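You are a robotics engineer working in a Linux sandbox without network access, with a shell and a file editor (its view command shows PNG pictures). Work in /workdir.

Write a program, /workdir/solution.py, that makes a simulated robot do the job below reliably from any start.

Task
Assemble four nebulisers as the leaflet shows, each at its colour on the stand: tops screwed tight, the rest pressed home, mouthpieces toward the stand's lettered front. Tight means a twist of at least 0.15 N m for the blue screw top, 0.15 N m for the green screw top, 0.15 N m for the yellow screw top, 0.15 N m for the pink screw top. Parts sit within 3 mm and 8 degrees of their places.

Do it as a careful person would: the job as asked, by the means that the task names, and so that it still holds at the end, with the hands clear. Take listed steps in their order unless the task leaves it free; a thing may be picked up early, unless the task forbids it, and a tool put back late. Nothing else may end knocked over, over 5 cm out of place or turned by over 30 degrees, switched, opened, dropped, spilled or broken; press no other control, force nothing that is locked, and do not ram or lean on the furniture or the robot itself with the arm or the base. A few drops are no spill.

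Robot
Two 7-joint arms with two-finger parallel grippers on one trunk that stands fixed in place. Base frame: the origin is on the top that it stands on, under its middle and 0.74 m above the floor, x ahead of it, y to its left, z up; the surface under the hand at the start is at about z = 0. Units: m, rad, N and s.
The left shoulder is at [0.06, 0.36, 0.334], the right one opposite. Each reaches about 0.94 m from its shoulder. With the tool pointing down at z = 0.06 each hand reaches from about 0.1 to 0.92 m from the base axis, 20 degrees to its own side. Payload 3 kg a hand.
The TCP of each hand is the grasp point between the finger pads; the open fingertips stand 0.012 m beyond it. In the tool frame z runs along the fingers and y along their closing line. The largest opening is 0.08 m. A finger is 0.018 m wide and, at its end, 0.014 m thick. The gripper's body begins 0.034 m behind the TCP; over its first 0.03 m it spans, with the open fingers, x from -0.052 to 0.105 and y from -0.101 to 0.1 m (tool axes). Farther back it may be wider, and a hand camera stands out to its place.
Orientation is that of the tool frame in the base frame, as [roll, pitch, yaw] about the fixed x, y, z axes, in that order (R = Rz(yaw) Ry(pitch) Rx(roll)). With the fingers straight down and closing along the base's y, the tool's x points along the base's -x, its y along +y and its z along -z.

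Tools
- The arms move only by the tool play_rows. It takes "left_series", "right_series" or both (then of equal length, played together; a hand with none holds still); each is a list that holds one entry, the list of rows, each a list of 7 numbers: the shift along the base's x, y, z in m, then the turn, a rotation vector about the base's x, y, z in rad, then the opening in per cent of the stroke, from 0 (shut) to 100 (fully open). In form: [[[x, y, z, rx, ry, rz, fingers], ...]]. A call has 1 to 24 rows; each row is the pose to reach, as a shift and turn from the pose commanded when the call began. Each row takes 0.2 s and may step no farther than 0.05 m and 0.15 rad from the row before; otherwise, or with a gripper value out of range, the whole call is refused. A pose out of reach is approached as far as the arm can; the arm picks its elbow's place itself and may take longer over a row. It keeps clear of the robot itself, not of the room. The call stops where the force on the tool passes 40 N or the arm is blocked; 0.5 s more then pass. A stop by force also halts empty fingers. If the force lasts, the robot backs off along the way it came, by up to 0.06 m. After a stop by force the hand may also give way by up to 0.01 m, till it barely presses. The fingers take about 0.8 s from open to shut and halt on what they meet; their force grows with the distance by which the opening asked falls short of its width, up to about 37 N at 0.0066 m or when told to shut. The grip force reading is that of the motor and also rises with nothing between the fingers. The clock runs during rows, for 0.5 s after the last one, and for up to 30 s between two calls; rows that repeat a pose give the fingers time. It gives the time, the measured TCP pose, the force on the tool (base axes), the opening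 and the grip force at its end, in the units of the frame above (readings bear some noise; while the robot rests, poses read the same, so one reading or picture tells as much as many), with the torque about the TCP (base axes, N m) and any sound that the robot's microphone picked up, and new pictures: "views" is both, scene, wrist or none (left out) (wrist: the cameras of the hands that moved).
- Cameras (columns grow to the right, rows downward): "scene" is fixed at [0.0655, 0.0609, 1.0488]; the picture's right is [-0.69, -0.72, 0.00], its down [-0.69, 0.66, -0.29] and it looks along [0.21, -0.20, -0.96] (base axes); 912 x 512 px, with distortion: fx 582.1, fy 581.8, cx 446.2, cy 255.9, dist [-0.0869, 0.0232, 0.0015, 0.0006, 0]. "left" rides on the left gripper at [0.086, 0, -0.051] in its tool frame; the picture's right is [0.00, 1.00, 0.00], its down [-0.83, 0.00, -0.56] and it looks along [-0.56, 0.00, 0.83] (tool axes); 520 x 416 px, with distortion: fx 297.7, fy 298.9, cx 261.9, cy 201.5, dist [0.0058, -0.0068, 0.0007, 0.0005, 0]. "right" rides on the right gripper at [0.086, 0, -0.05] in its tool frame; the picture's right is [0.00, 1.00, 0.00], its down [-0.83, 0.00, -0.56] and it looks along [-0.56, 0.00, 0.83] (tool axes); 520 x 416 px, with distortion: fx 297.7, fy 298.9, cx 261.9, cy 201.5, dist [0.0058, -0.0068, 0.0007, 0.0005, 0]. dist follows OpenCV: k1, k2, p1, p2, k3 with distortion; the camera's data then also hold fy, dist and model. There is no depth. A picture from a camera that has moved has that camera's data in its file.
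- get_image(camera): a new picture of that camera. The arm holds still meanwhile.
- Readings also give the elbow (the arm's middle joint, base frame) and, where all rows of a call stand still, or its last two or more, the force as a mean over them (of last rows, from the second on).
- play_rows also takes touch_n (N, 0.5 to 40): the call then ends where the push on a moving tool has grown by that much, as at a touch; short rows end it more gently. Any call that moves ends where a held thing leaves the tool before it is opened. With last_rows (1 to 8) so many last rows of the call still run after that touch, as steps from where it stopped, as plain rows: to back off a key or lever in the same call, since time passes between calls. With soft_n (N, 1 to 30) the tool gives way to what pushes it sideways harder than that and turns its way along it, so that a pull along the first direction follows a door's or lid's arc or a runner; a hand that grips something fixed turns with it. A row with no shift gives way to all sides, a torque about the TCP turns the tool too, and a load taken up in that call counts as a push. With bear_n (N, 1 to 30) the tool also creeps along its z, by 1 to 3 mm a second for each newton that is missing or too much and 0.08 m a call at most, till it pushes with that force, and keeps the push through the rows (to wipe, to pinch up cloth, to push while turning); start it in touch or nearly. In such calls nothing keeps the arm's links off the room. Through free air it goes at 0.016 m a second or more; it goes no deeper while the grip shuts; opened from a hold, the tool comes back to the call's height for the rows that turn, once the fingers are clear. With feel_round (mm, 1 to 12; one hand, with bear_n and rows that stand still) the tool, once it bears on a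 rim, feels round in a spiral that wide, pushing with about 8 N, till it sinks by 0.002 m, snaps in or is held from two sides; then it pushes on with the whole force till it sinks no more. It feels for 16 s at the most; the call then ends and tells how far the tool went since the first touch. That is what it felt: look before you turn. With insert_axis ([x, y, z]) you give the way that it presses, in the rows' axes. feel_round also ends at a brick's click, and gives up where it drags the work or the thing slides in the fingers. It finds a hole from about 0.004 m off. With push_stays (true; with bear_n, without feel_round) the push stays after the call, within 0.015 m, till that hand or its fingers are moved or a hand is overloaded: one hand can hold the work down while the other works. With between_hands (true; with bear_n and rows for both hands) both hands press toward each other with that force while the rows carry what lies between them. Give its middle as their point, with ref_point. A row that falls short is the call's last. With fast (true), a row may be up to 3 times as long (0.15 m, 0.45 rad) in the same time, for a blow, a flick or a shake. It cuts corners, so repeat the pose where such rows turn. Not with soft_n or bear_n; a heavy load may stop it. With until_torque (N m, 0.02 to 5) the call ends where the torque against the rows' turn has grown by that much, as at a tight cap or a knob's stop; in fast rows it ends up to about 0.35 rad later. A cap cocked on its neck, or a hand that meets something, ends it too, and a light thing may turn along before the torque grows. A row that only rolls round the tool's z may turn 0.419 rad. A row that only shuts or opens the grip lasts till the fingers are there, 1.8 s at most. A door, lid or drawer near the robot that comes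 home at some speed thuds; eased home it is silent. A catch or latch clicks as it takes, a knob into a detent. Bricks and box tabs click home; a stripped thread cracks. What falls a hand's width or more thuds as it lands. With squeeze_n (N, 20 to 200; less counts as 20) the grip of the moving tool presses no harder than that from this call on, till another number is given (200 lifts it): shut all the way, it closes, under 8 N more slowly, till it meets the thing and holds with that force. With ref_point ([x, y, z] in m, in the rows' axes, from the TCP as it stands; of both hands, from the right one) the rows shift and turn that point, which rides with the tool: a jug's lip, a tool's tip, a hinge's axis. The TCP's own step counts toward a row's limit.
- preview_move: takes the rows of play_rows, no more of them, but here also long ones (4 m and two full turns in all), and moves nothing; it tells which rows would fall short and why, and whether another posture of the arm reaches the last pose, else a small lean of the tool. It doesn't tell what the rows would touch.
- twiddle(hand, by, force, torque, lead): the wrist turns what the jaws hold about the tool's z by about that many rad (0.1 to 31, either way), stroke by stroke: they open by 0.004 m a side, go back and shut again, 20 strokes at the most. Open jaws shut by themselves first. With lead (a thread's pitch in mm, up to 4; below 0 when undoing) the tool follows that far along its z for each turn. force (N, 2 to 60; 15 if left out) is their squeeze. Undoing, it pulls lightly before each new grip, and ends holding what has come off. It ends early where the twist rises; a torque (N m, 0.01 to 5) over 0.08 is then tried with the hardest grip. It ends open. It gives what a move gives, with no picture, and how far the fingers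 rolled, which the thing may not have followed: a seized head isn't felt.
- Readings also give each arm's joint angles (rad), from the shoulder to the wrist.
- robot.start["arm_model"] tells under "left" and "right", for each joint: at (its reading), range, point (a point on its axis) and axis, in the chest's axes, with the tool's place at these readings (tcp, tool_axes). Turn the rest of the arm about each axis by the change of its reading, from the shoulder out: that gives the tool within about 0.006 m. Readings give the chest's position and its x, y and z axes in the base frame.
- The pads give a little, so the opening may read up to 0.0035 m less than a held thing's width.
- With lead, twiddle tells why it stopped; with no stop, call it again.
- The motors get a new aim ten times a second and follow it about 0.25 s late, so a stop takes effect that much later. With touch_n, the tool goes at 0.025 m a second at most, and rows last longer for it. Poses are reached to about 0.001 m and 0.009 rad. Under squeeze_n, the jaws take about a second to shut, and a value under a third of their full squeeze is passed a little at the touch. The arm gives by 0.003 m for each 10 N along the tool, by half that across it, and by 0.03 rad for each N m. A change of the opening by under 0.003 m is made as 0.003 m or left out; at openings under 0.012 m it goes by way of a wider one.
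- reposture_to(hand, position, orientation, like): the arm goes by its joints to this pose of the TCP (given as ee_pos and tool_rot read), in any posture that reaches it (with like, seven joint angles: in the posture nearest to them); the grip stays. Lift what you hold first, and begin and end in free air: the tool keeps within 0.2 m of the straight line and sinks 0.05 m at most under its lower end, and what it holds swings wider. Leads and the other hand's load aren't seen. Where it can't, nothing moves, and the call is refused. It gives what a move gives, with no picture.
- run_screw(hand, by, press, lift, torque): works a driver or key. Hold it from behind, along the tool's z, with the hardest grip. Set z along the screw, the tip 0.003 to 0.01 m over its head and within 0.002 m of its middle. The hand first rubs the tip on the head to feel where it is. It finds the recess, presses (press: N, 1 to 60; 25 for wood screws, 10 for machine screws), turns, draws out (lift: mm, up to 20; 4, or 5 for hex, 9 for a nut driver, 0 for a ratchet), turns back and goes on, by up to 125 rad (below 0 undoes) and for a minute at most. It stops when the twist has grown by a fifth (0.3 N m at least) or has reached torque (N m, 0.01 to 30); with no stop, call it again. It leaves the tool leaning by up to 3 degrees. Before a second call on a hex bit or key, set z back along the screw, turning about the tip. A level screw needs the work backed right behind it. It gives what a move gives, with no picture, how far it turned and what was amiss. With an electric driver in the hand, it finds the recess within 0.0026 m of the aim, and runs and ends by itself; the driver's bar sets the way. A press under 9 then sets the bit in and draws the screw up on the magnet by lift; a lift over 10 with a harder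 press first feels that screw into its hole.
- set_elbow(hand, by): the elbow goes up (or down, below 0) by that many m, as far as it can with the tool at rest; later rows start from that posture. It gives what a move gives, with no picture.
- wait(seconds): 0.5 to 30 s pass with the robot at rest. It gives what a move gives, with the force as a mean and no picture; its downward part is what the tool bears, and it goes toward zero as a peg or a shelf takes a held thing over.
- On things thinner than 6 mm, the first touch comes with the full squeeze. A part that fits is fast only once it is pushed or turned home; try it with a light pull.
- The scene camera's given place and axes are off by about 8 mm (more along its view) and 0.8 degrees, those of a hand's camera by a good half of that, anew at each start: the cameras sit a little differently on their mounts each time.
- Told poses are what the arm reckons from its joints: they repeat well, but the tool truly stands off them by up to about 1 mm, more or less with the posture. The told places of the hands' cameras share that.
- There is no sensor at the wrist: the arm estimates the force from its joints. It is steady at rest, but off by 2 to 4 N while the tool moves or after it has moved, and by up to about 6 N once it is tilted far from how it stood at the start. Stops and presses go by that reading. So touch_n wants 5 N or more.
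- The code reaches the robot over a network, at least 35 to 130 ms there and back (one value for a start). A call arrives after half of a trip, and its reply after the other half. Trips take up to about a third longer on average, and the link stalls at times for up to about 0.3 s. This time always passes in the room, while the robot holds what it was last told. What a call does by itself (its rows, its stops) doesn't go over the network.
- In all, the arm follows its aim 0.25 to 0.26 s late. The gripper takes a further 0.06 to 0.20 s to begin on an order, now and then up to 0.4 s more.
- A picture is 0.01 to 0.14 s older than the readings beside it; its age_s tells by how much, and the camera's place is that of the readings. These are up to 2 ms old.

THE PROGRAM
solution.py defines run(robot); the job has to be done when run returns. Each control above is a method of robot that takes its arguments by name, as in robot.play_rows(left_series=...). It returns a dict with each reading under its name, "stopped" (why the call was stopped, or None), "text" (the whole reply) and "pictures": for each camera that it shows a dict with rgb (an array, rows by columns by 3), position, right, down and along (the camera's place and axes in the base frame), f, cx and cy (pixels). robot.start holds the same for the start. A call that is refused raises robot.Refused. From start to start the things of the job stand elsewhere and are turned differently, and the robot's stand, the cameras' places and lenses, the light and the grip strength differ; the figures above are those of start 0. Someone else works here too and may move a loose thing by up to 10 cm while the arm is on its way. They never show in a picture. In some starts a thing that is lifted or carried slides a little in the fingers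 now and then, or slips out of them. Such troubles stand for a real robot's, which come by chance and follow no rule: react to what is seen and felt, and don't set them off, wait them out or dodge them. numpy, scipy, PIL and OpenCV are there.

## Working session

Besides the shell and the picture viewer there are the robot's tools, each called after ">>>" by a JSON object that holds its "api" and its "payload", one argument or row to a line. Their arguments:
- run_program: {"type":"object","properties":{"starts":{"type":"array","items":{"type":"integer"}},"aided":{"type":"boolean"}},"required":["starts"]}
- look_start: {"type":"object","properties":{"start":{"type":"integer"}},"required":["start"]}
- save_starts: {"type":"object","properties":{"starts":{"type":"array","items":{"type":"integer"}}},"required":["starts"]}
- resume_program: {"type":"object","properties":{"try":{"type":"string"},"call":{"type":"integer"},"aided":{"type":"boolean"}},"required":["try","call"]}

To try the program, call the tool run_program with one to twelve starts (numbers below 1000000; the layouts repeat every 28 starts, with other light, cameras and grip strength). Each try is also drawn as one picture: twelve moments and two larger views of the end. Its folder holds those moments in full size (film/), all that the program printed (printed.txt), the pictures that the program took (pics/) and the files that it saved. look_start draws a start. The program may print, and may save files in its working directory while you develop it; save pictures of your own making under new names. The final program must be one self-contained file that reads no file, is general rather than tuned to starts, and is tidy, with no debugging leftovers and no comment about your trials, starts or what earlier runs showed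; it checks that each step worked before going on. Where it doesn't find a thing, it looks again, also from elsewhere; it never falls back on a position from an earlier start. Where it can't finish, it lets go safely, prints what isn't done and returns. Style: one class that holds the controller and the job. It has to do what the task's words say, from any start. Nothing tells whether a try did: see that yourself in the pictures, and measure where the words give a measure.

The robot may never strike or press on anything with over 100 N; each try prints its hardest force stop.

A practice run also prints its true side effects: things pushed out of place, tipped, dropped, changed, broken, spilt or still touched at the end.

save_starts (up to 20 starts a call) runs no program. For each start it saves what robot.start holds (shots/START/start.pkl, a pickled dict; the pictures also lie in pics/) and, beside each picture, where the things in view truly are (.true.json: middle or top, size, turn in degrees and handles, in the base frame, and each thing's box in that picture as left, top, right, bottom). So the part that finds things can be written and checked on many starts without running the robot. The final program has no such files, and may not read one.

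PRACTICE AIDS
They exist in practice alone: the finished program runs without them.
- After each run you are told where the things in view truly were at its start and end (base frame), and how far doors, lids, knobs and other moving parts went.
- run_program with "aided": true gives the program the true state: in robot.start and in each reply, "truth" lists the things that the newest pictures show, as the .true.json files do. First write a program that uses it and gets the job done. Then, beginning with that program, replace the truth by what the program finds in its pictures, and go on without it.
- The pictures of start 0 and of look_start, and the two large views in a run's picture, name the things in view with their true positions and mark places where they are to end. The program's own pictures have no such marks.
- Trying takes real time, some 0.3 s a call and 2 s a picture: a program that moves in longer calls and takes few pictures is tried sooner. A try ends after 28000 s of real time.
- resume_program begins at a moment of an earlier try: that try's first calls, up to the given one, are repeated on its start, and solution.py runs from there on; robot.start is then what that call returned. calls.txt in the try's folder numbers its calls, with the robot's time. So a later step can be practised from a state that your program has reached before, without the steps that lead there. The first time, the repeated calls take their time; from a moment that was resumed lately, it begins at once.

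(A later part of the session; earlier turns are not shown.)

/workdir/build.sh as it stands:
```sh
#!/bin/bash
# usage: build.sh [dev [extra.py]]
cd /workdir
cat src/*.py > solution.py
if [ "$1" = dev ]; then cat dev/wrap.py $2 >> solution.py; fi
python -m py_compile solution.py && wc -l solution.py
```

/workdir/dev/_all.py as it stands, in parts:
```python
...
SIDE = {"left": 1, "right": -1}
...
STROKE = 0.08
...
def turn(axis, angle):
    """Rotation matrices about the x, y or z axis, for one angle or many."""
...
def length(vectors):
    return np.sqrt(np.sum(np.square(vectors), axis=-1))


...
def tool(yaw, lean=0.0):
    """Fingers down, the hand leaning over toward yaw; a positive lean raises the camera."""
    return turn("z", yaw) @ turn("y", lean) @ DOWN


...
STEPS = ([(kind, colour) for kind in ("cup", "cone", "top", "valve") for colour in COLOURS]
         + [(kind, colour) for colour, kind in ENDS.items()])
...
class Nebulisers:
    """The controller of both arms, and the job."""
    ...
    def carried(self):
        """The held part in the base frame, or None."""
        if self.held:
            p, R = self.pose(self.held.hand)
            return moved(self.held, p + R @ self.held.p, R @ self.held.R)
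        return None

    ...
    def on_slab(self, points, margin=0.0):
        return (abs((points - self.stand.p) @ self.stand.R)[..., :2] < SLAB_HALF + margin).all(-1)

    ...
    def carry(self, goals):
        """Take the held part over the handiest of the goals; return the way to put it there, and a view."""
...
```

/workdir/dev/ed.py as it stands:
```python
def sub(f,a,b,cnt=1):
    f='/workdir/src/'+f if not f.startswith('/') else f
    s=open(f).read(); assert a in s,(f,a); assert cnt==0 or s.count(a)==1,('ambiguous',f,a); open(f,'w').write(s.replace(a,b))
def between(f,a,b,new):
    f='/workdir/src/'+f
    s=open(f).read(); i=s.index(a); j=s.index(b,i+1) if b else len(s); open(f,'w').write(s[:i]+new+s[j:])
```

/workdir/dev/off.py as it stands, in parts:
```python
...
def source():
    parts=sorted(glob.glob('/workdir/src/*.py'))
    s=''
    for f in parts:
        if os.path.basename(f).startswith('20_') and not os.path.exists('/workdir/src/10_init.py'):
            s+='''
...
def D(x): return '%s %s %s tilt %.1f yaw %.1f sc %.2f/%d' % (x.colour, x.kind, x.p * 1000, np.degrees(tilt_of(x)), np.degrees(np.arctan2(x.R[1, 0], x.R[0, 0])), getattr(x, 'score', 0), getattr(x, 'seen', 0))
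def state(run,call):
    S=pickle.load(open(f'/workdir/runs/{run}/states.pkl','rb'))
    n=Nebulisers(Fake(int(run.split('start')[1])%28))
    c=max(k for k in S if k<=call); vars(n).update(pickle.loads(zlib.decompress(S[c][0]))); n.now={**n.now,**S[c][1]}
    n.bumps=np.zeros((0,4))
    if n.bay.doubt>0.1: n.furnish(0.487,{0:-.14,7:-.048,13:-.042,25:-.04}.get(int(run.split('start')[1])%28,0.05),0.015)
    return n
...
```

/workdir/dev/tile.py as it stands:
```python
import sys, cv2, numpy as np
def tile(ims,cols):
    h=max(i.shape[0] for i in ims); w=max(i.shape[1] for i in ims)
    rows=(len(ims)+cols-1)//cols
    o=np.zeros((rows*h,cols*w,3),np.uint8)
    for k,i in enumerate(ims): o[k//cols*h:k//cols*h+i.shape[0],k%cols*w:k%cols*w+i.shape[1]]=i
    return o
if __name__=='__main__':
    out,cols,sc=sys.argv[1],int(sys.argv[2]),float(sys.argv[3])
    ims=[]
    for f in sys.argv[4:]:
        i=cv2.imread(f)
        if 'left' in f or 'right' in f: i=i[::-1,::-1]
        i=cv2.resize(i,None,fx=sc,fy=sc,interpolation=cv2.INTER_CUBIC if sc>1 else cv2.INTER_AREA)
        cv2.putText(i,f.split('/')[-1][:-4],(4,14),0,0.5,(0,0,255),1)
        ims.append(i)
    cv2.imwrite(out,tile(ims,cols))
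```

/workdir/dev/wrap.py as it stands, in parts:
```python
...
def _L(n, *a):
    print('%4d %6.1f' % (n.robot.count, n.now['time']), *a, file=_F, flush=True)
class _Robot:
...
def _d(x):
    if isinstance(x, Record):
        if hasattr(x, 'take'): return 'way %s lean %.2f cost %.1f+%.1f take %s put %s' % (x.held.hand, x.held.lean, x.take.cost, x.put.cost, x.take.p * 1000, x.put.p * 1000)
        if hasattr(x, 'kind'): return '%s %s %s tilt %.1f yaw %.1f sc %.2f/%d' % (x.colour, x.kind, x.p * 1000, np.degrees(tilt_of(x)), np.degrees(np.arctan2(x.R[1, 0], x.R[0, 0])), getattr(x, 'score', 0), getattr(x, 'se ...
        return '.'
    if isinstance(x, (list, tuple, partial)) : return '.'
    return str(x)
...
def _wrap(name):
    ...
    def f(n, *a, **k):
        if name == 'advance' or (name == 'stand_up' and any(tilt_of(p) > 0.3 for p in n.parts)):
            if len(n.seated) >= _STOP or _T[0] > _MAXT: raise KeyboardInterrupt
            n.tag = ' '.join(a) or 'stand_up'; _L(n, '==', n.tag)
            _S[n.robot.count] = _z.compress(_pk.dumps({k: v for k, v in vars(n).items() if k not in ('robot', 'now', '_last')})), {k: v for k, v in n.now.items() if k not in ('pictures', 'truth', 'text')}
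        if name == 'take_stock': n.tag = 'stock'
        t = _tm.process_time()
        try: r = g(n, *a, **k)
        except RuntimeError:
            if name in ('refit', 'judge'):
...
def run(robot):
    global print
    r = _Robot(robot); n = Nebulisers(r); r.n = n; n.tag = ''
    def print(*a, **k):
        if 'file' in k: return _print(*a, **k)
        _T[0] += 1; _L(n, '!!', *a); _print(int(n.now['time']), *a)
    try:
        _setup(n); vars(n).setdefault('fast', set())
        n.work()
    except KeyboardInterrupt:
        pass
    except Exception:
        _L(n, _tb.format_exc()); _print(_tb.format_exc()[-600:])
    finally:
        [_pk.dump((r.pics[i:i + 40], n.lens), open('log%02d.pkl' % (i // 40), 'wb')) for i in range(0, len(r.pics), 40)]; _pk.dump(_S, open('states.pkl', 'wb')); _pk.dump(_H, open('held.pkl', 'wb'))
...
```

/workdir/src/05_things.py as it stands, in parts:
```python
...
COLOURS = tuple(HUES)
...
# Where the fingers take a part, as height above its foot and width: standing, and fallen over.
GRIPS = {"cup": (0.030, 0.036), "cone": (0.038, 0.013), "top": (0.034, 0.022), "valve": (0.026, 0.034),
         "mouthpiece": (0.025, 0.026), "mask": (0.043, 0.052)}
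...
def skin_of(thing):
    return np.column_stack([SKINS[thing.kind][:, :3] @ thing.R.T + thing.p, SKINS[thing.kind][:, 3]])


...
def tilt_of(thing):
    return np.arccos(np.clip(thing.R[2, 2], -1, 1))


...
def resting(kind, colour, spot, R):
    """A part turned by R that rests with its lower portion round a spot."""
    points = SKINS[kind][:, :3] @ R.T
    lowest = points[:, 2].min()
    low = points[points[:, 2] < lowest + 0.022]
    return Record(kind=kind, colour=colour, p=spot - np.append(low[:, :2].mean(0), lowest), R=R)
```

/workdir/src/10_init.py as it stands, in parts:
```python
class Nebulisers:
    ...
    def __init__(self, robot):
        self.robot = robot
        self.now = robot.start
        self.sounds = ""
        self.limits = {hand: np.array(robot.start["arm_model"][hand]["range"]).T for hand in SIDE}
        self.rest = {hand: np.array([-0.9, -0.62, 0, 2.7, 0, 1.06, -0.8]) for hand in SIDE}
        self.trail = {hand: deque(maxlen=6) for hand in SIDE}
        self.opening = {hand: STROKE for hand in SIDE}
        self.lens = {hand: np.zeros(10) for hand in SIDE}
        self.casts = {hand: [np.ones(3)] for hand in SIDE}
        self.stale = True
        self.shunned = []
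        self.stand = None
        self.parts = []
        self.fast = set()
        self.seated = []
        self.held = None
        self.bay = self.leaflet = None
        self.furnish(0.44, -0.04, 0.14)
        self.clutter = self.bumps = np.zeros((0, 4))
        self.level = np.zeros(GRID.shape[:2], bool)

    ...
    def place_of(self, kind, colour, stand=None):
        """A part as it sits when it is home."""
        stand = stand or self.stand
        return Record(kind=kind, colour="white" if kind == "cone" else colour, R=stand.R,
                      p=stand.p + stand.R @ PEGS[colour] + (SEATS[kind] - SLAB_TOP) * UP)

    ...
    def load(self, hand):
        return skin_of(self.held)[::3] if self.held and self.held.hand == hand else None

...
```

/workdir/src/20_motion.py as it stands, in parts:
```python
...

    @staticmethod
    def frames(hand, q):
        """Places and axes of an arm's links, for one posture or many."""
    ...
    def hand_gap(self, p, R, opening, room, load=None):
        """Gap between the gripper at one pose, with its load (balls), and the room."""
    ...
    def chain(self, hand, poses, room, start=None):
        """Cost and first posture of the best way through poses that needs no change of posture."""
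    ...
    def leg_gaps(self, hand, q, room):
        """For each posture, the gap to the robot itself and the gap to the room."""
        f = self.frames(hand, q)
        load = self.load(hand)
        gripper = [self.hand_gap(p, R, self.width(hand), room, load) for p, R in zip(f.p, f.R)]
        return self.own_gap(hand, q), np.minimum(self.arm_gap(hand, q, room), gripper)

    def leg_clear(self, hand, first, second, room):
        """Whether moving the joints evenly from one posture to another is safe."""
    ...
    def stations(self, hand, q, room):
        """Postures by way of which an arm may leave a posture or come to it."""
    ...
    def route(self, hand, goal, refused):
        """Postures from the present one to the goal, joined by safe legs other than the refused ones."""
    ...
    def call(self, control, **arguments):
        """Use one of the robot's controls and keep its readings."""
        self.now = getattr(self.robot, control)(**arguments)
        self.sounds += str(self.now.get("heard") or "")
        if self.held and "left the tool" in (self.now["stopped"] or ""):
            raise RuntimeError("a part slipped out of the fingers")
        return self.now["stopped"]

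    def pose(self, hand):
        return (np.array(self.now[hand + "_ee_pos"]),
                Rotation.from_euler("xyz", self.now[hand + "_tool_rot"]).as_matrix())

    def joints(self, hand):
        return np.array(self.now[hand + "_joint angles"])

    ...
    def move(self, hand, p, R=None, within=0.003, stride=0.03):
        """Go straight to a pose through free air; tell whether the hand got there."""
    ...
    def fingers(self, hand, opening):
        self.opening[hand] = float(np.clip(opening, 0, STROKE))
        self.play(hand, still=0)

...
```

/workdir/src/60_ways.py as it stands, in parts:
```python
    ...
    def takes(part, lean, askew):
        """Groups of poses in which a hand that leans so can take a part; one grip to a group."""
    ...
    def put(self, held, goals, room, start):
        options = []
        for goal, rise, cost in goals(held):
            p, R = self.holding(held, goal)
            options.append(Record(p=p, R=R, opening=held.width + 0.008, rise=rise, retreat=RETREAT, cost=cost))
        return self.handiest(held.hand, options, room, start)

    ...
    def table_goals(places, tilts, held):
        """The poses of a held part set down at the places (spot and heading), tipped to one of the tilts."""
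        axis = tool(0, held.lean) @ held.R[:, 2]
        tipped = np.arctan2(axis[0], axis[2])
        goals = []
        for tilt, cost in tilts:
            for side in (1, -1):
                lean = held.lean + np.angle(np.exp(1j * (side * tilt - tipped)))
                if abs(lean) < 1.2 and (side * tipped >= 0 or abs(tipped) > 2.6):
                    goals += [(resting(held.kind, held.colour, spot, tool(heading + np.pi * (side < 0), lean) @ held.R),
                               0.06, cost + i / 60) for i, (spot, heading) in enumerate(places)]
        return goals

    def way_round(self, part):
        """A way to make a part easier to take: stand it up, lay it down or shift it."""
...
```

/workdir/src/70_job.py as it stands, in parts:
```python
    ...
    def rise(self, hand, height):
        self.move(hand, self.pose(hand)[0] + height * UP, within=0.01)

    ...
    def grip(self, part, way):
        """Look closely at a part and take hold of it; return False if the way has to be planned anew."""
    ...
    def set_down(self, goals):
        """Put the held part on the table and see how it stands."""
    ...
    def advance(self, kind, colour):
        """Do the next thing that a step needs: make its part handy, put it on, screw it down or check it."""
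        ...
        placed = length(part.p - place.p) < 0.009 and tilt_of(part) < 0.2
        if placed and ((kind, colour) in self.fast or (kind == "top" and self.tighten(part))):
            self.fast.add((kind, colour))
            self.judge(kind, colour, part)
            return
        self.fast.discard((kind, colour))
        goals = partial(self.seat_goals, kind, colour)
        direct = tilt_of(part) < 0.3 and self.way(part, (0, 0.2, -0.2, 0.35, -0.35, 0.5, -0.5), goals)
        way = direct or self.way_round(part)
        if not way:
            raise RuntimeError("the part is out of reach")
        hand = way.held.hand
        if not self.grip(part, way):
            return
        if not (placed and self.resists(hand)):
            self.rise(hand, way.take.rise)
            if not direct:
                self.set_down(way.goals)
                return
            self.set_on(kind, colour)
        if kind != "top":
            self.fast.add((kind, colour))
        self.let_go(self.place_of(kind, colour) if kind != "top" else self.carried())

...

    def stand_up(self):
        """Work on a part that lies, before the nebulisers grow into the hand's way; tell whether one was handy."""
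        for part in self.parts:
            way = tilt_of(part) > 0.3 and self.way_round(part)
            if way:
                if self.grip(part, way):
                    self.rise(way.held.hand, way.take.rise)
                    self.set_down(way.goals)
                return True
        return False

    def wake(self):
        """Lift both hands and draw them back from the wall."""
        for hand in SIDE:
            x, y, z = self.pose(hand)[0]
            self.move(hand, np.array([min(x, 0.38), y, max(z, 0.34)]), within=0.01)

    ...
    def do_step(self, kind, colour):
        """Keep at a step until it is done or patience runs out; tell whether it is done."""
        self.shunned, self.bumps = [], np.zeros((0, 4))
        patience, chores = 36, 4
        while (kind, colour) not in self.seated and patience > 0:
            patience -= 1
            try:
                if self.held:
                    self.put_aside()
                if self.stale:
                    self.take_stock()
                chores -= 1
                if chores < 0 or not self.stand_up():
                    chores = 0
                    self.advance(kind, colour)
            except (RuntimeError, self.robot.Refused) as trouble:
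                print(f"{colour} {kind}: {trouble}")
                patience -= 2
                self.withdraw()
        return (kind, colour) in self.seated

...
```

```bash
cd /workdir && python - <<'E'
exec(open('/workdir/dev/ed.py').read())
between('20_motion.py','        # With the upper arm upright','    def route(','''        return nodes

    def detours(self, hand, first, second, room):
        """Postures scattered round the way between two others that hold the hand well up in free air."""
        q = np.linspace(first, second, 400) + np.random.default_rng(0).normal(0, 0.4, (400, 7))
        q = np.clip(q, self.limits[hand][0] + 0.1, self.limits[hand][1] - 0.1)
        f = self.frames(hand, q)
        q = q[(abs(f.p[:, 2] - 0.25) < 0.12) & (f.R[:, 2, 2] < -0.5) & (abs(q[:, 1]) > 0.1)]
        return list(q[np.minimum(*self.leg_gaps(hand, q, room)) > 0.025][::2]) if len(q) else []

''')
between('20_motion.py','    def route(','    # ---- Moving ----','''    def route(self, hand, goal, refused):
        """Postures from the present one to the goal, joined by safe legs other than the refused ones."""
        room = self.room()
        nodes = [self.joints(hand), goal]
        if not refused and self.leg_clear(hand, *nodes, room):
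            return nodes
        nodes += self.stations(hand, nodes[0], room) + self.stations(hand, goal, room) + list(self.trail[hand])
        return (self.search(hand, nodes, refused, room)
                or self.search(hand, nodes + self.detours(hand, *nodes[:2], room), refused, room))

    def search(self, hand, nodes, refused, room):
        """The shortest safe way from the first of the postures to the second, or None."""
        queue, done = [(0.0, 0.0, [0])], set()
        while queue:
            _, cost, way = heapq.heappop(queue)
            here = nodes[way[-1]]
            if way[-1] in done or (len(way) > 1 and not self.leg_clear(hand, nodes[way[-2]], here, room)):
                continue
            if way[-1] == 1:
                return [nodes[i] for i in way]
            done.add(way[-1])
            for i, q in enumerate(nodes):
                if i not in done and not any(length(a - here) + length(b - q) < 0.3 for a, b in refused):
                    further = cost + 0.5 + length(q - here)
                    heapq.heappush(queue, (further + length(nodes[1] - q), further, way + [i]))
        return None

''')
E
cat > /tmp/t11.py <<'E'
exec(open('/workdir/dev/off.py').read())
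import re
for run in ('032_start29','033_start38','033_start35','033_start42'):
    for l in open(f'runs/{run}/trace.txt'):
        m=re.search(r'no route (\w+) (\[.*?\]) (\[.*?\])',l)
        if m and int(l[:4])>200:
            n=state(run,int(l[:4])); h=m[1]; n.rest={h:np.array([-0.9, -0.62, 0, 2.7, 0, 1.06, -0.8]) for h in SIDE}
            for a in (np.array(eval(m[2])),n.rest[h]):
                n.now[h+'_joint angles']=a; g=np.array(eval(m[3]))
                t=time.time(); r=n.route(h,g,[]); print(run,l[:4],len(n.detours(h,a,g,n.room())),None if r is None else (len(r),np.round(n.frames(h,r).p[1:-1],2).tolist()),'%.1f'%(time.time()-t))
E
python /tmp/t11.py
```

```text
032_start29  363 52 (3, [[0.25, 0.7, 0.15]]) 1.0
032_start29  363 56 (3, [[0.46, 0.3, 0.16]]) 0.7
032_start29  364 51 (3, [[0.23, 0.72, 0.16]]) 0.8
032_start29  364 54 (3, [[0.46, 0.3, 0.16]]) 0.7
032_start29  365 43 (3, [[0.2, 0.83, 0.16]]) 0.7
032_start29  365 51 (3, [[0.5, 0.13, 0.23]]) 0.7
032_start29  366 50 (3, [[0.49, 0.34, 0.17]]) 0.9
032_start29  366 54 (3, [[0.46, 0.31, 0.16]]) 0.7
033_start38  491 34 (3, [[0.22, 0.86, 0.17]]) 0.7
033_start38  491 51 (3, [[0.1, 0.61, 0.14]]) 0.7
033_start38  492 39 (3, [[0.36, 0.65, 0.18]]) 0.7
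033_start38  492 53 (3, [[0.35, 0.79, 0.26]]) 0.6
033_start38  493 38 (3, [[0.36, 0.65, 0.18]]) 0.8
033_start38  493 52 (3, [[0.25, 0.72, 0.17]]) 0.7
033_start38  494 37 (3, [[0.34, 0.76, 0.15]]) 0.7
033_start38  494 54 (3, [[0.25, 0.72, 0.17]]) 0.6
033_start38  495 36 (3, [[0.34, 0.76, 0.15]]) 0.8
033_start38  495 52 (3, [[0.25, 0.72, 0.17]]) 0.6
033_start35  239 58 (3, [[0.27, -0.67, 0.21]]) 0.6
033_start35  239 58 (3, [[0.27, -0.67, 0.21]]) 0.6
033_start42  279 55 (3, [[0.29, -0.64, 0.18]]) 0.8
033_start42  279 55 (3, [[0.29, -0.64, 0.18]]) 0.8
```

```bash
cd /workdir && python - <<'E'
exec(open('/workdir/dev/ed.py').read())
sub('20_motion.py','q = q[(abs(f.p[:, 2] - 0.25) < 0.12) & (f.R[:, 2, 2] < -0.5) & (abs(q[:, 1]) > 0.1)]',
 'q = q[(abs(f.p[:, 2] - 0.27) < 0.12) & (abs(f.p[:, 1]) < 0.68) & (f.R[:, 2, 2] < -0.5) & (abs(q[:, 1]) > 0.1)]')
sub('20_motion.py','''        return list(q[np.minimum(*self.leg_gaps(hand, q, room)) > 0.025][::2]) if len(q) else []''','''        return list(q[np.minimum(*self.leg_gaps(hand, q, room)) > 0.025])''')
sub('05_things.py','"top": (0.034, 0.022)','"top": (0.037, 0.022)')
sub('10_init.py','        self.shunned = []\n','        self.shunned = []\n        self.chores = 8\n')
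sub('60_ways.py','''    @staticmethod
    def table_goals(places, tilts, held):''','''    def hemmed_in(self, part):
        """Whether a mouthpiece stands where the nebulisers will keep a hand from coming straight down on it."""
        if part.kind != "mouthpiece" or tilt_of(part) > 0.3 or self.on_slab(part.p):
            return False
        stacks = np.vstack([skin_of(self.place_of("valve", colour)) for colour in COLOURS])
        return all(self.hand_gap(take.p, take.R, take.width + 0.012, stacks) < 0.006 for take, in self.takes(part, 0, 0))

    def table_goals(self, places, tilts, held):''')
sub('60_ways.py','''                    goals += [(resting(held.kind, held.colour, spot, tool(heading + np.pi * (side < 0), lean) @ held.R),
                               0.06, cost + i / 60) for i, (spot, heading) in enumerate(places)]
''','''                    for i, (spot, heading) in enumerate(places):
                        goal = resting(held.kind, held.colour, spot, tool(heading + np.pi * (side < 0), lean) @ held.R)
                        goals.append((goal, 0.06, cost + i / 60 + 6 * self.hemmed_in(goal)))
''')
sub('70_job.py','''        way = direct or self.way_round(part)
        if not way:
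''','''        ways = [direct] if direct and direct.take.cost < 8.5 else [direct, self.way_round(part)]
        way = min(filter(None, ways), key=lambda way: way.take.cost - (way is direct), default=None)
        if not way:
''')
sub('70_job.py','''            if not direct:
''','''            if way is not direct:
''')
between('70_job.py','    def stand_up(self):','    def wake(','''    def prepare(self):
        """Move a part that will be hard to take once the nebulisers have grown; tell whether one was tackled."""
        for part in self.parts if self.chores > 0 else []:
            way = (tilt_of(part) > 0.3 or self.hemmed_in(part)) and self.way_round(part)
            if way:
                self.chores -= 1
                if self.grip(part, way):
                    self.rise(way.held.hand, way.take.rise)
                    self.set_down(way.goals)
                return True
        return False

''')
sub('70_job.py','''        patience, chores = 36, 4
''','''        patience, prepared = 36, False
''')
sub('70_job.py','''                chores -= 1
                if chores < 0 or not self.stand_up():
                    chores = 0
                    self.advance(kind, colour)
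''','''                prepared = prepared or not self.prepare()
                if prepared:
                    self.advance(kind, colour)
''')
s=open('/workdir/dev/wrap.py').read().replace("(name == 'stand_up' and any(tilt_of(p) > 0.3 for p in n.parts))","(name == 'stand_up' and n.chores and any(tilt_of(p) > 0.3 or n.hemmed_in(p) for p in n.parts))").replace('stand_up','prepare').replace("vars(n).setdefault('fast', set())","vars(n).setdefault('chores', 8)")
open('/workdir/dev/wrap.py','w').write(s)
E
python /tmp/t11.py | awk '{print $1,$2,$3,$4,$5,$6,$7}' | tr '\n' ';'; cat > /tmp/t15.py <<'E'
exec(open('/workdir/dev/off.py').read())
for s in map(int,sys.argv[1:]):
    S=pickle.load(open(f'/workdir/runs/033_start{s}/states.pkl','rb')); n=state(f'033_start{s}',min(S))
    for p in n.parts:
        if tilt_of(p)>0.3 or n.hemmed_in(p):
            t=time.time(); w=n.way_round(p)
            print(s,D(p),w and (w.held.hand,w.held.lean,round(w.take.cost,1),round(w.put.cost,1),w.put.p),'%.0fs'%(time.time()-t))
E
python /tmp/t15.py 28 29 34 35 36 38 & python /tmp/t15.py 39 40 41 42 49 50; wait
```

```text
032_start29 363 51 (3, [[0.57, 0.45, 0.19]]);032_start29 363 91 (3, [[0.46, 0.3, 0.16]]);032_start29 364 49 (3, [[0.52, 0.27, 0.17]]);032_start29 364 89 (3, [[0.46, 0.3, 0.16]]);032_start29 365 45 (3, [[0.44, 0.63, 0.15]]);032_start29 365 86 (3, [[0.5, 0.13, 0.23]]);032_start29 366 49 (3, [[0.52, 0.27, 0.17]]);032_start29 366 89 (3, [[0.46, 0.31, 0.16]]);033_start38 491 27 (3, [[0.25, 0.66, 0.24]]);033_start38 491 71 (3, [[0.24, 0.62, 0.21]]);033_start38 492 31 (3, [[0.36, 0.65, 0.18]]);033_start38 492 72 (3, [[0.22, 0.62, 0.15]]);033_start38 493 30 (3, [[0.36, 0.65, 0.18]]);033_start38 493 72 (3, [[0.3, 0.41, 0.21]]);033_start38 494 30 (3, [[0.36, 0.65, 0.18]]);033_start38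 494 74 (3, [[0.22, 0.62, 0.15]]);033_start38 495 29 (3, [[0.36, 0.65, 0.18]]);033_start38 495 71 (3, [[0.23, 0.62, 0.15]]);033_start35 239 65 (3, [[0.27, -0.67, 0.21]]);033_start35 239 64 (3, [[0.27, -0.67, 0.21]]);033_start42 279 63 (3, [[0.26, -0.67, 0.22]]);033_start42 279 64 (3, [[0.26, -0.68, 0.22]]);29 green mouthpiece [ 260.08 -147.4    15.92] tilt 89.4 yaw -179.6 sc 0.61/478 ('left', -0.25, np.float64(5.7), np.float64(1.1), array([0.33, 0.57, 0.02])) 2s
35 green mouthpiece [ 278.77 -273.68    3.  ] tilt 0.0 yaw -89.5 sc 0.84/275 ('left', 0, np.float64(2.1), np.float64(1.2), array([ 0.16, -0.04,  0.02])) 1s
36 green mouthpiece [ 271.53 -146.66   16.  ] tilt 89.1 yaw -133.9 sc 0.72/470 ('left', 0, np.float64(3.9), np.float64(0.9), array([ 0.17, -0.08,  0.02])) 1s
38 green mouthpiece [ 291.59 -161.67   15.78] tilt 87.1 yaw 60.9 sc 0.67/447 ('left', -0.5, np.float64(4.2), np.float64(6.3), array([ 0.17, -0.04,  0.02])) 6s
41 green mouthpiece [ 292.06 -262.92   15.99] tilt 89.4 yaw 65.6 sc 0.81/468 ('right', 0.25, np.float64(10.6), np.float64(1.5), array([ 0.41, -0.12,  0.02])) 2s
42 green mouthpiece [ 278.93 -274.39    3.  ] tilt 0.0 yaw -89.1 sc 0.87/277 ('left', 0, np.float64(2.3), np.float64(1.1), array([0.47, 0.49, 0.02])) 1s
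49 green mouthpiece [ 278.42 -174.17    3.  ] tilt 0.0 yaw -89.5 sc 0.86/258 ('left', 0, np.float64(1.3), np.float64(1.0), array([0.33, 0.56, 0.02])) 1s
50 green mouthpiece [ 320.1  -155.44   16.  ] tilt 89.1 yaw -18.1 sc 0.81/512 ('left', 0.85, np.float64(4.1), np.float64(8.6), array([ 0.38, -0.03,  0.02])) 12s
```

```bash
cd /workdir && python - <<'E'
exec(open('/workdir/dev/ed.py').read())
sub('20_motion.py','''        q = q[(abs(f.p[:, 2] - 0.27) < 0.12) & (abs(f.p[:, 1]) < 0.68) & (f.R[:, 2, 2] < -0.5) & (abs(q[:, 1]) > 0.1)]''',
'''        q = q[(abs(f.p - [0.3, 0, 0.27]) < [0.17, 0.68, 0.12]).all(1) & (f.R[:, 2, 2] < -0.5) & (abs(q[:, 1]) > 0.1)]''')
E
python /tmp/t11.py | awk '{print $3,$4}' | tr '\n' ';'
cat > dev/drops.py <<'E'
_MAXT = 16
_set_on = Nebulisers.set_on
def _setup(n):
    rng = n._rng = np.random.default_rng(int(abs(n.pose('left')[0].sum()) * 1e4) + int(np.asarray(n.robot.start['pictures']['left']['rgb']).sum()) % 1000)
    n._plan = {STEPS[4 * k + rng.integers(4)]: rng.choice(['tilt', 'tilt', 'plain', 'over']) for k in rng.choice(5, 3, replace=False)}
    _L(n, 'plan', n._plan)
def set_on(n, kind, colour):
    mode = n._plan.pop((kind, colour), None); hand = n.held.hand; rng = n._rng
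    if mode:
        if mode == 'over':
            n.carry(partial(n.seat_goals, kind, colour))
            n.move(hand, n.pose(hand)[0] + np.append(rng.normal(0, 0.015, 2), 0.01))
        else:
            p, R = n.pose(hand); room = n.room()
            for i in range(30):
                at, axes = p + np.append(rng.normal(0, 0.02, 2), rng.uniform(0, 0.04)), R @ turn('y', (mode == 'tilt') * rng.choice([-1, 1]) * rng.uniform(0.4, 0.9))
                if n.hand_gap(at, axes, 0.08, room) > 0.015 and np.isfinite(n.chain(hand, [(p, R), (at, axes)], room)[0]):
                    n.move(hand, at, axes); break
        _L(n, 'DROP', mode, _d(n.carried()))
        held, n.held = n.held, None
        n.fingers(hand, STROKE); n.call('wait', seconds=1); n.fingers(hand, 0); n.held = held
        raise RuntimeError('a part slipped out of the fingers')
    return _set_on(n, kind, colour)
Nebulisers.set_on = set_on
E
./build.sh dev dev/drops.py
```

```text
30 (3,;78 (3,;29 (3,;78 (3,;32 (3,;73 (3,;30 (3,;78 (3,;21 (3,;59 (3,;25 (3,;64 (3,;25 (3,;64 (3,;25 (3,;64 (3,;24 (3,;62 (3,;56 (3,;55 (3,;53 (3,;54 (3,;1738 solution.py
```

>>> {"api": "run_program", "payload": {
  "starts": [30,31,32,33,37,43,44,45,46,47,48,51],
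  "aided": true
}}

```text
start 30: the program ran to its end; ended at 3253 s after 1694 calls; force stops 0; side effects: none; picture: runs/034_start30/film.png
truly, at the start (base frame, m): nebuliser stand middle [0.227, 0.099, 0.017], turned 7.0 degrees; jet cone middle [0.28, -0.295, 0.023], turned -90.0 degrees; jet cone middle [0.274, 0.421, 0.023], turned -98.0 degrees; jet cone middle [0.355, -0.355, 0.023], turned -90.0 degrees; jet cone middle [0.332, 0.292, 0.023], turned -98.0 degrees; blue nebuliser cup middle [0.34, 0.351, 0.025], turned -98.0 degrees; blue screw top middle [0.414, 0.341, 0.024], turned -98.0 degrees; blue valve chamber middle [0.43, -0.175, 0.024], turned -90.0 degrees; blue mouthpiece middle [0.25, 0.303, 0.03], turned -98.0 degrees; green nebuliser cup middle [0.355, -0.235, 0.025], turned -90.0 degrees; green screw top middle [0.43, -0.295, 0.024], turned -90.0 degrees; green valve chamber middle [0.324, 0.233, 0.024], turned -98.0 degrees; green mouthpiece middle [0.273, -0.175, 0.03], turned -90.0 degrees; yellow nebuliser cup middle [0.406, 0.282, 0.025], turned -98.0 degrees; yellow screw top middle [0.266, 0.362, 0.024], turned -98.0 degrees; yellow valve chamber middle [0.355, -0.175, 0.024], turned -90.0 degrees
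truly, at the end (base frame, m): nebuliser stand middle [0.226, 0.099, 0.017], turned 7.0 degrees; jet cone middle [0.263, 0.106, 0.059], turned 36.0 degrees; jet cone middle [0.338, 0.115, 0.059], turned -56.0 degrees; blue nebuliser cup middle [0.113, 0.087, 0.043], turned -153.0 degrees; blue screw top middle [0.113, 0.087, 0.072], turned 157.0 degrees; blue valve chamber middle [0.113, 0.087, 0.097], turned -84.0 degrees; blue mouthpiece middle [0.25, 0.303, 0.03], turned -98.0 degrees; green screw top middle [0.188, 0.097, 0.072], turned -126.0 degrees; green valve chamber middle [0.188, 0.097, 0.097], turned -91.0 degrees; green mouthpiece middle [0.273, -0.175, 0.03], turned -90.0 degrees; yellow nebuliser cup middle [0.263, 0.106, 0.043], turned -154.0 degrees; yellow screw top middle [0.263, 0.106, 0.072], turned -47.0 degrees; yellow valve chamber middle [0.3, -0.031, 0.017], turned 75.0 degrees; yellow infant mask middle [0.43, -0.355, 0.027], turned -90.0 degrees; pink nebuliser cup middle [0.339, 0.116, 0.043], turned -148.0 degrees; pink screw top middle [0.339, 0.116, 0.072], turned -111.0 degrees
533 blue top: a part is not where it was
680 blue top: a part slipped out of the fingers
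1581 yellow valve: a part slipped out of the fingers
1787 yellow valve: a part is not where it was
1899 yellow valve: a part is not where it was
2031 yellow valve: a part is not where it was
2150 yellow valve: a part is not where it was
2446 yellow valve: a part is not where it was
2570 yellow valve: a part is not where it was
2693 yellow valve: a part is not where it was
2810 yellow valve: a part is not where it was
2929 yellow valve: a part is not where it was
3049 yellow valve: a part is not where it was
3241 yellow valve: a part is not where it was
3243 not done: yellow valve, pink valve, blue mouthpiece, green mouthpiece, yellow mask, pink mask

start 31: the program ran to its end; ended at 1385 s after 727 calls; force stops 0; side effects: none; picture: runs/034_start31/film.png
truly, at the start (base frame, m): nebuliser stand middle [0.283, -0.102, 0.017], turned 3.0 degrees; jet cone middle [0.26, 0.334, 0.023], turned -88.0 degrees; jet cone middle [0.355, -0.455, 0.023], turned -90.0 degrees; jet cone middle [0.338, 0.216, 0.023], turned -88.0 degrees; blue nebuliser cup middle [0.337, 0.276, 0.025], turned -88.0 degrees; blue screw top middle [0.412, 0.278, 0.024], turned -88.0 degrees; blue valve chamber middle [0.43, -0.275, 0.024], turned -90.0 degrees; blue mouthpiece middle [0.256, 0.214, 0.03], turned -88.0 degrees; green nebuliser cup middle [0.355, -0.335, 0.025], turned -90.0 degrees; green screw top middle [0.43, -0.395, 0.024], turned -90.0 degrees; green valve chamber middle [0.34, 0.156, 0.024], turned -88.0 degrees; green mouthpiece middle [0.273, -0.275, 0.03], turned -90.0 degrees; yellow nebuliser cup middle [0.413, 0.218, 0.025], turned -88.0 degrees; yellow screw top middle [0.262, 0.274, 0.024], turned -88.0 degrees; yellow valve chamber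 middle [0.355, -0.275, 0.024], turned -90.0 degrees; yellow infant mask middle [0.43, -0.455, 0.027], turned -90.0 degrees
truly, at the end (base frame, m): nebuliser stand middle [0.283, -0.102, 0.017], turned 3.0 degrees; jet cone middle [0.26, 0.334, 0.023], turned -88.0 degrees; jet cone middle [0.355, -0.455, 0.023], turned -90.0 degrees; jet cone middle [0.338, 0.216, 0.023], turned -88.0 degrees; blue nebuliser cup middle [0.169, -0.106, 0.043], turned 156.0 degrees; blue screw top middle [0.412, 0.278, 0.024], turned -88.0 degrees; blue valve chamber middle [0.43, -0.275, 0.024], turned -90.0 degrees; blue mouthpiece middle [0.256, 0.214, 0.03], turned -88.0 degrees; green nebuliser cup middle [0.383, -0.414, 0.021], turned 153.0 degrees; green screw top middle [0.431, -0.395, 0.024], turned -90.0 degrees; green valve chamber middle [0.34, 0.156, 0.024], turned -88.0 degrees; green mouthpiece middle [0.273, -0.275, 0.03], turned -90.0 degrees; yellow nebuliser cup middle [0.413, 0.218, 0.025], turned -88.0 degrees; yellow screw top middle [0.262, 0.274, 0.024], turned -88.0 degrees; yellow valve chamber middle [0.355, -0.275, 0.024], turned -90.0 degrees; yellow infant mask middle [0.43, -0.455, 0.027], turned -90.0 degrees
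138 blue cup: a part is not where it was
276 green cup: a part slipped out of the fingers
350 green cup: the part is out of reach
454 green cup: the part is out of reach
546 green cup: the part is out of reach
640 green cup: the part is out of reach
732 green cup: the part is out of reach
825 green cup: the part is out of reach
920 green cup: the part is out of reach
999 green cup: the part is out of reach
1146 green cup: the part is out of reach
1252 green cup: the part is out of reach
1356 green cup: the part is out of reach
1378 not done: green cup, yellow cup, pink cup, blue cone, green cone, yellow cone, pink cone, blue top, green top, yellow top, pink top, blue valve, green valve, yellow valve, pink valve, blue mouthpiece, green mouthpiece, yellow mask, pink mask

start 32: the program ran to its end; ended at 2755 s after 1414 calls; force stops 0; side effects: none; picture: runs/034_start32/film.png
truly, at the start (base frame, m): nebuliser stand middle [0.264, 0.05, 0.017], turned 28.0 degrees; jet cone middle [0.252, 0.421, 0.023], turned -90.0 degrees; jet cone middle [0.355, -0.355, 0.023], turned -90.0 degrees; jet cone middle [0.328, 0.301, 0.023], turned -90.0 degrees; blue nebuliser cup middle [0.327, 0.361, 0.025], turned -90.0 degrees; blue screw top middle [0.402, 0.361, 0.024], turned -90.0 degrees; blue valve chamber middle [0.43, -0.175, 0.024], turned -90.0 degrees; blue mouthpiece middle [0.245, 0.301, 0.03], turned -90.0 degrees; green nebuliser cup middle [0.355, -0.235, 0.025], turned -90.0 degrees; green screw top middle [0.43, -0.295, 0.024], turned -90.0 degrees; green valve chamber middle [0.328, 0.241, 0.024], turned -90.0 degrees; green mouthpiece middle [0.273, -0.175, 0.03], turned -90.0 degrees; yellow nebuliser cup middle [0.403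, 0.301, 0.025], turned -90.0 degrees; yellow screw top middle [0.252, 0.361, 0.024], turned -90.0 degrees; yellow valve chamber middle [0.355, -0.175, 0.024], turned -90.0 degrees; yellow infant mask middle [0.43, -0.355, 0.027], turned -90.0 degrees
truly, at the end (base frame, m): nebuliser stand middle [0.263, 0.051, 0.017], turned 28.0 degrees; jet cone middle [0.296, 0.07, 0.059], turned 147.0 degrees; jet cone middle [0.363, 0.105, 0.059], turned -2.0 degrees; jet cone middle [0.228, 0.034, 0.059], turned -122.0 degrees; blue valve chamber middle [0.43, -0.175, 0.024], turned -90.0 degrees; blue mouthpiece middle [0.245, 0.301, 0.03], turned -90.0 degrees; green nebuliser cup middle [0.228, 0.035, 0.043], turned -63.0 degrees; green screw top middle [0.379, -0.035, 0.018], turned -41.0 degrees; green valve chamber middle [0.328, 0.241, 0.024], turned -90.0 degrees; green mouthpiece middle [0.273, -0.175, 0.03], turned -90.0 degrees; yellow nebuliser cup middle [0.296, 0.07, 0.043], turned 88.0 degrees; yellow screw top middle [0.252, 0.361, 0.024], turned -90.0 degrees; yellow valve chamber middle [0.355, -0.175, 0.024], turned -90.0 degrees; yellow infant mask middle [0.43, -0.355, 0.027], turned -90.0 degrees; pink nebuliser cup middle [0.363, 0.105, 0.043], turned -108.0 degrees; pink screw top middle [0.261, -0.235, 0.024], turned 139.0 degrees
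167 blue cup: a part slipped out of the fingers
754 green top: a part slipped out of the fingers
1004 green top: a part is not where it was
2744 not done: green top, yellow top, pink top, blue valve, green valve, yellow valve, pink valve, blue mouthpiece, green mouthpiece, yellow mask, pink mask

start 33: the simulator could not run this start; take another

start 37: the program did not end by itself; ended at 990 s after 624 calls; force stops 0; side effects: none; picture: runs/034_start37/film.png
truly, at the start (base frame, m): nebuliser stand middle [0.284, 0.038, 0.017], turned 172.0 degrees; jet cone middle [0.249, -0.311, 0.023], turned -40.0 degrees; jet cone middle [0.25, 0.415, 0.023], turned -83.0 degrees; jet cone middle [0.355, -0.355, 0.023], turned -90.0 degrees; jet cone middle [0.339, 0.305, 0.023], turned -83.0 degrees; blue nebuliser cup middle [0.332, 0.365, 0.025], turned -83.0 degrees; blue screw top middle [0.407, 0.374, 0.024], turned -83.0 degrees; blue valve chamber middle [0.43, -0.175, 0.024], turned -90.0 degrees; blue mouthpiece middle [0.258, 0.295, 0.03], turned -83.0 degrees; green nebuliser cup middle [0.355, -0.235, 0.025], turned -90.0 degrees; green screw top middle [0.43, -0.295, 0.024], turned -90.0 degrees; green valve chamber middle [0.347, 0.246, 0.024], turned -83.0 degrees; green mouthpiece middle [0.273, -0.175, 0.03], turned -90.0 degrees; yellow nebuliser cup middle [0.414, 0.314, 0.025], turned -83.0 degrees; yellow screw top middle [0.258, 0.356, 0.024], turned -83.0 degrees; yellow valve chamber middle [0.355, -0.175, 0.024], turned -90.0 degrees
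truly, at the end (base frame, m): nebuliser stand middle [0.285, 0.038, 0.017], turned 172.0 degrees; jet cone middle [0.322, 0.03, 0.059], turned -122.0 degrees; jet cone middle [0.195, 0.031, 0.031], turned 92.0 degrees; jet cone middle [0.247, 0.041, 0.059], turned -23.0 degrees; jet cone middle [0.397, 0.02, 0.059], turned 180.0 degrees; blue nebuliser cup middle [0.397, 0.02, 0.043], turned 134.0 degrees; blue screw top middle [0.407, 0.374, 0.024], turned -83.0 degrees; blue valve chamber middle [0.43, -0.175, 0.024], turned -90.0 degrees; blue mouthpiece middle [0.258, 0.295, 0.03], turned -83.0 degrees; green nebuliser cup middle [0.322, 0.031, 0.043], turned -38.0 degrees; green screw top middle [0.43, -0.295, 0.024], turned -90.0 degrees; green valve chamber middle [0.347, 0.246, 0.024], turned -83.0 degrees; green mouthpiece middle [0.272, -0.175, 0.03], turned -90.0 degrees; yellow nebuliser cup middle [0.247, 0.041, 0.043], turned 105.0 degrees; yellow screw top middle [0.258, 0.356, 0.024], turned -83.0 degrees; yellow valve chamber middle [0.355, -0.175, 0.024], turned -90.0 degrees
327 pink cup: a part is not where it was
553 yellow cone: a part slipped out of the fingers
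734 pink cone: the part is out of reach

start 43: the program ran to its end; ended at 3571 s after 1792 calls; force stops 0; side effects: none; picture: runs/034_start43/film.png
truly, at the start (base frame, m): nebuliser stand middle [0.291, 0.024, 0.017], turned 0.0 degrees; jet cone middle [0.251, -0.403, 0.023], turned 138.0 degrees; jet cone middle [0.267, 0.334, 0.023], turned -87.0 degrees; jet cone middle [0.355, -0.455, 0.023], turned -90.0 degrees; jet cone middle [0.347, 0.218, 0.023], turned -87.0 degrees; blue nebuliser cup middle [0.344, 0.278, 0.025], turned -87.0 degrees; blue screw top middle [0.419, 0.281, 0.024], turned -87.0 degrees; blue valve chamber middle [0.43, -0.275, 0.024], turned -90.0 degrees; blue mouthpiece middle [0.265, 0.214, 0.03], turned -87.0 degrees; green nebuliser cup middle [0.355, -0.335, 0.025], turned -90.0 degrees; green screw top middle [0.43, -0.395, 0.024], turned -90.0 degrees; green valve chamber middle [0.35, 0.158, 0.024], turned -87.0 degrees; green mouthpiece middle [0.273, -0.275, 0.03], turned -90.0 degrees; yellow nebuliser cup middle [0.422, 0.221, 0.025], turned -87.0 degrees; yellow screw top middle [0.27, 0.274, 0.024], turned -87.0 degrees; yellow valve chamber middle [0.355, -0.275, 0.024], turned -90.0 degrees
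truly, at the end (base frame, m): nebuliser stand middle [0.289, 0.024, 0.017], turned 0.0 degrees; blue nebuliser cup middle [0.175, 0.027, 0.043], turned -55.0 degrees; blue screw top middle [0.175, 0.027, 0.072], turned 52.0 degrees; blue valve chamber middle [0.175, 0.027, 0.097], turned 4.0 degrees; blue mouthpiece middle [0.175, 0.019, 0.13], turned 0.0 degrees; green nebuliser cup middle [0.251, 0.026, 0.043], turned -90.0 degrees; green screw top middle [0.251, 0.026, 0.072], turned 178.0 degrees; green valve chamber middle [0.251, 0.026, 0.097], turned -88.0 degrees; green mouthpiece middle [0.354, 0.204, 0.017], turned -110.0 degrees; yellow nebuliser cup middle [0.327, 0.026, 0.043], turned -134.0 degrees; yellow screw top middle [0.327, 0.026, 0.072], turned -163.0 degrees; yellow valve chamber middle [0.327, 0.026, 0.097], turned -45.0 degrees; yellow infant mask middle [0.43, -0.455, 0.027], turned -90.0 degrees; pink nebuliser cup middle [0.403, 0.025, 0.043], turned 108.0 degrees; pink screw top middle [0.403, 0.025, 0.072], turned -86.0 degrees; pink valve chamber middle [0.403, 0.025, 0.097], turned -92.0 degrees
510 yellow cone: a part slipped out of the fingers
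1345 blue valve: a part is not where it was
1620 pink valve: a part slipped out of the fingers
1840 green mouthpiece: a part slipped out of the fingers
3561 not done: green mouthpiece, yellow mask, pink mask

start 44: the simulator could not run this start; take another

start 45: the simulator could not run this start; take another

start 46: the simulator could not run this start; take another

start 47: the simulator could not run this start; take another

start 48: the program ran to its end; ended at 1125 s after 540 calls; force stops 0; side effects: none; picture: runs/034_start48/film.png
truly, at the start (base frame, m): nebuliser stand middle [0.286, -0.01, 0.017], turned -167.0 degrees; jet cone middle [0.263, -0.121, 0.019], turned 43.0 degrees; jet cone middle [0.268, 0.411, 0.023], turned -95.0 degrees; jet cone middle [0.355, -0.355, 0.023], turned -90.0 degrees; jet cone middle [0.332, 0.285, 0.023], turned -95.0 degrees; blue nebuliser cup middle [0.337, 0.344, 0.025], turned -95.0 degrees; blue screw top middle [0.412, 0.338, 0.024], turned -95.0 degrees; blue valve chamber middle [0.43, -0.175, 0.024], turned -90.0 degrees; blue mouthpiece middle [0.25, 0.292, 0.03], turned -95.0 degrees; green nebuliser cup middle [0.355, -0.235, 0.025], turned -90.0 degrees; green screw top middle [0.43, -0.295, 0.024], turned -90.0 degrees; green valve chamber middle [0.327, 0.225, 0.024], turned -95.0 degrees; green mouthpiece middle [0.273, -0.175, 0.03], turned -90.0 degrees; yellow nebuliser cup middle [0.407, 0.278, 0.025], turned -95.0 degrees; yellow screw top middle [0.263, 0.351, 0.024], turned -95.0 degrees; yellow valve chamber middle [0.355, -0.175, 0.024], turned -90.0 degrees
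truly, at the end (base frame, m): nebuliser stand middle [0.286, -0.01, 0.017], turned -167.0 degrees; jet cone middle [0.397, 0.015, 0.059], turned -124.0 degrees; jet cone middle [0.25, -0.021, 0.059], turned 128.0 degrees; jet cone middle [0.309, -0.506, 0.009], turned -166.0 degrees; jet cone middle [0.323, -0.003, 0.059], turned -157.0 degrees; blue nebuliser cup middle [0.398, 0.014, 0.043], turned -141.0 degrees; blue screw top middle [0.412, 0.338, 0.024], turned -95.0 degrees; blue valve chamber middle [0.43, -0.175, 0.024], turned -90.0 degrees; blue mouthpiece middle [0.25, 0.292, 0.03], turned -95.0 degrees; green nebuliser cup middle [0.324, -0.003, 0.043], turned 148.0 degrees; green screw top middle [0.43, -0.295, 0.024], turned -90.0 degrees; green valve chamber middle [0.327, 0.225, 0.024], turned -95.0 degrees; green mouthpiece middle [0.273, -0.175, 0.03], turned -90.0 degrees; yellow nebuliser cup middle [0.25, -0.021, 0.043], turned 98.0 degrees; yellow screw top middle [0.263, 0.351, 0.024], turned -95.0 degrees; yellow valve chamber middle [0.355, -0.175, 0.024], turned -90.0 degrees
496 yellow cone: a part slipped out of the fingers
688 pink cone: the part is out of reach
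1115 not done: pink cone, blue top, green top, yellow top, pink top, blue valve, green valve, yellow valve, pink valve, blue mouthpiece, green mouthpiece, yellow mask, pink mask

start 51: the simulator could not run this start; take another
```

```bash
cd /workdir; ls runs | grep 034; ls runs/034_start37 runs/034_start33 2>&1 | head -20; for s in 30 31 32 37 43 48; do echo "--- $s"; grep -h "plan\|DROP" runs/034_start$s/trace.txt | cut -c1-170; done; tail -5 runs/034_start37/trace.txt | cut -c1-200; cat runs/034_start37/printed.txt | tail -5
```

```text
034_start30
034_start31
034_start32
034_start33
034_start37
034_start43
034_start44
034_start45
034_start46
034_start47
034_start48
034_start51
runs/034_start33:
pics
printed.txt
solution.py
trace.txt

runs/034_start37:
calls.txt
film
film.png
pics
printed.txt
solution.py
trace.txt
--- 30
   0    0.0 plan {('mask', 'yellow'): np.str_('over'), ('valve', 'yellow'): np.str_('tilt'), ('top', 'blue'): np.str_('over')}
 459  675.8 DROP over blue top [104.7 109.3 105.8] tilt 0.1 yaw -23.0 sc 0.85/346
 861 1576.2 DROP tilt yellow valve [ 301.6 -188.7  120.5] tilt 49.0 yaw -0.2 sc 0.82/292
--- 31
   0    0.0 plan {('top', 'green'): np.str_('tilt'), ('cone', 'green'): np.str_('tilt'), ('valve', 'yellow'): np.str_('tilt')}
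--- 32
   0    0.0 plan {('top', 'green'): np.str_('tilt'), ('valve', 'blue'): np.str_('tilt'), ('cup', 'blue'): np.str_('plain')}
  98  162.8 DROP plain blue cup [333.6 373.7 112.2] tilt 0.1 yaw 0.0 sc 0.93/268
 467  749.4 DROP tilt green top [ 430.1 -302.3  100.2] tilt 38.0 yaw -5.5 sc 0.85/229
--- 37
   0    0.0 plan {('mask', 'pink'): np.str_('plain'), ('cone', 'yellow'): np.str_('over'), ('top', 'yellow'): np.str_('tilt')}
 381  548.9 DROP over white cone [227.8  39.7 105.5] tilt 0.2 yaw -128.1 sc 0.84/119
--- 43
   0    0.0 plan {('valve', 'pink'): np.str_('plain'), ('mouthpiece', 'green'): np.str_('tilt'), ('cone', 'yellow'): np.str_('plain')}
 301  505.5 DROP plain white cone [ 346.8 -439.2   89.9] tilt 0.2 yaw -0.2 sc 0.66/177
 806 1615.1 DROP plain pink valve [305.7 153.   77.3] tilt 0.1 yaw 0.0 sc 0.85/271
 934 1835.4 DROP tilt green mouthpiece [ 273.8 -249.9   90.6] tilt 31.6 yaw -89.8 sc 0.83/261
--- 48
   0    0.0 plan {('valve', 'yellow'): np.str_('over'), ('mouthpiece', 'blue'): np.str_('tilt'), ('cone', 'yellow'): np.str_('tilt')}
 328  492.1 DROP tilt white cone [ 426.8 -388.3   99.1] tilt 33.8 yaw 2.7 sc 0.81/162
 489  734.9 !! pink cone: the part is out of reach
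 526  781.1   doubts [[462, -163, 12], [462, -294, 13], [442, 387, 12]] ['white cone [ 460.5 -144.3   14. ] tilt 96.8 yaw 51.0 sc 0.63/142']
 541       other posture [-0.36, 0.01, 0.53, 2.56, -0.05, 0.8, -0.09] [0.05, 0.01, 0.11, 2.56, -0.04, 0.8, -0.1]
 562  855.8   doubts [[438, 383, 12], [465, -292, 12], [467, -161, 13]] []
 596  919.8   doubts [[438, 383, 12], [264, 209, 13], [356, 216, 12]] []
327 pink cup: a part is not where it was
553 yellow cone: a part slipped out of the fingers
734 pink cone: the part is out of reach
```

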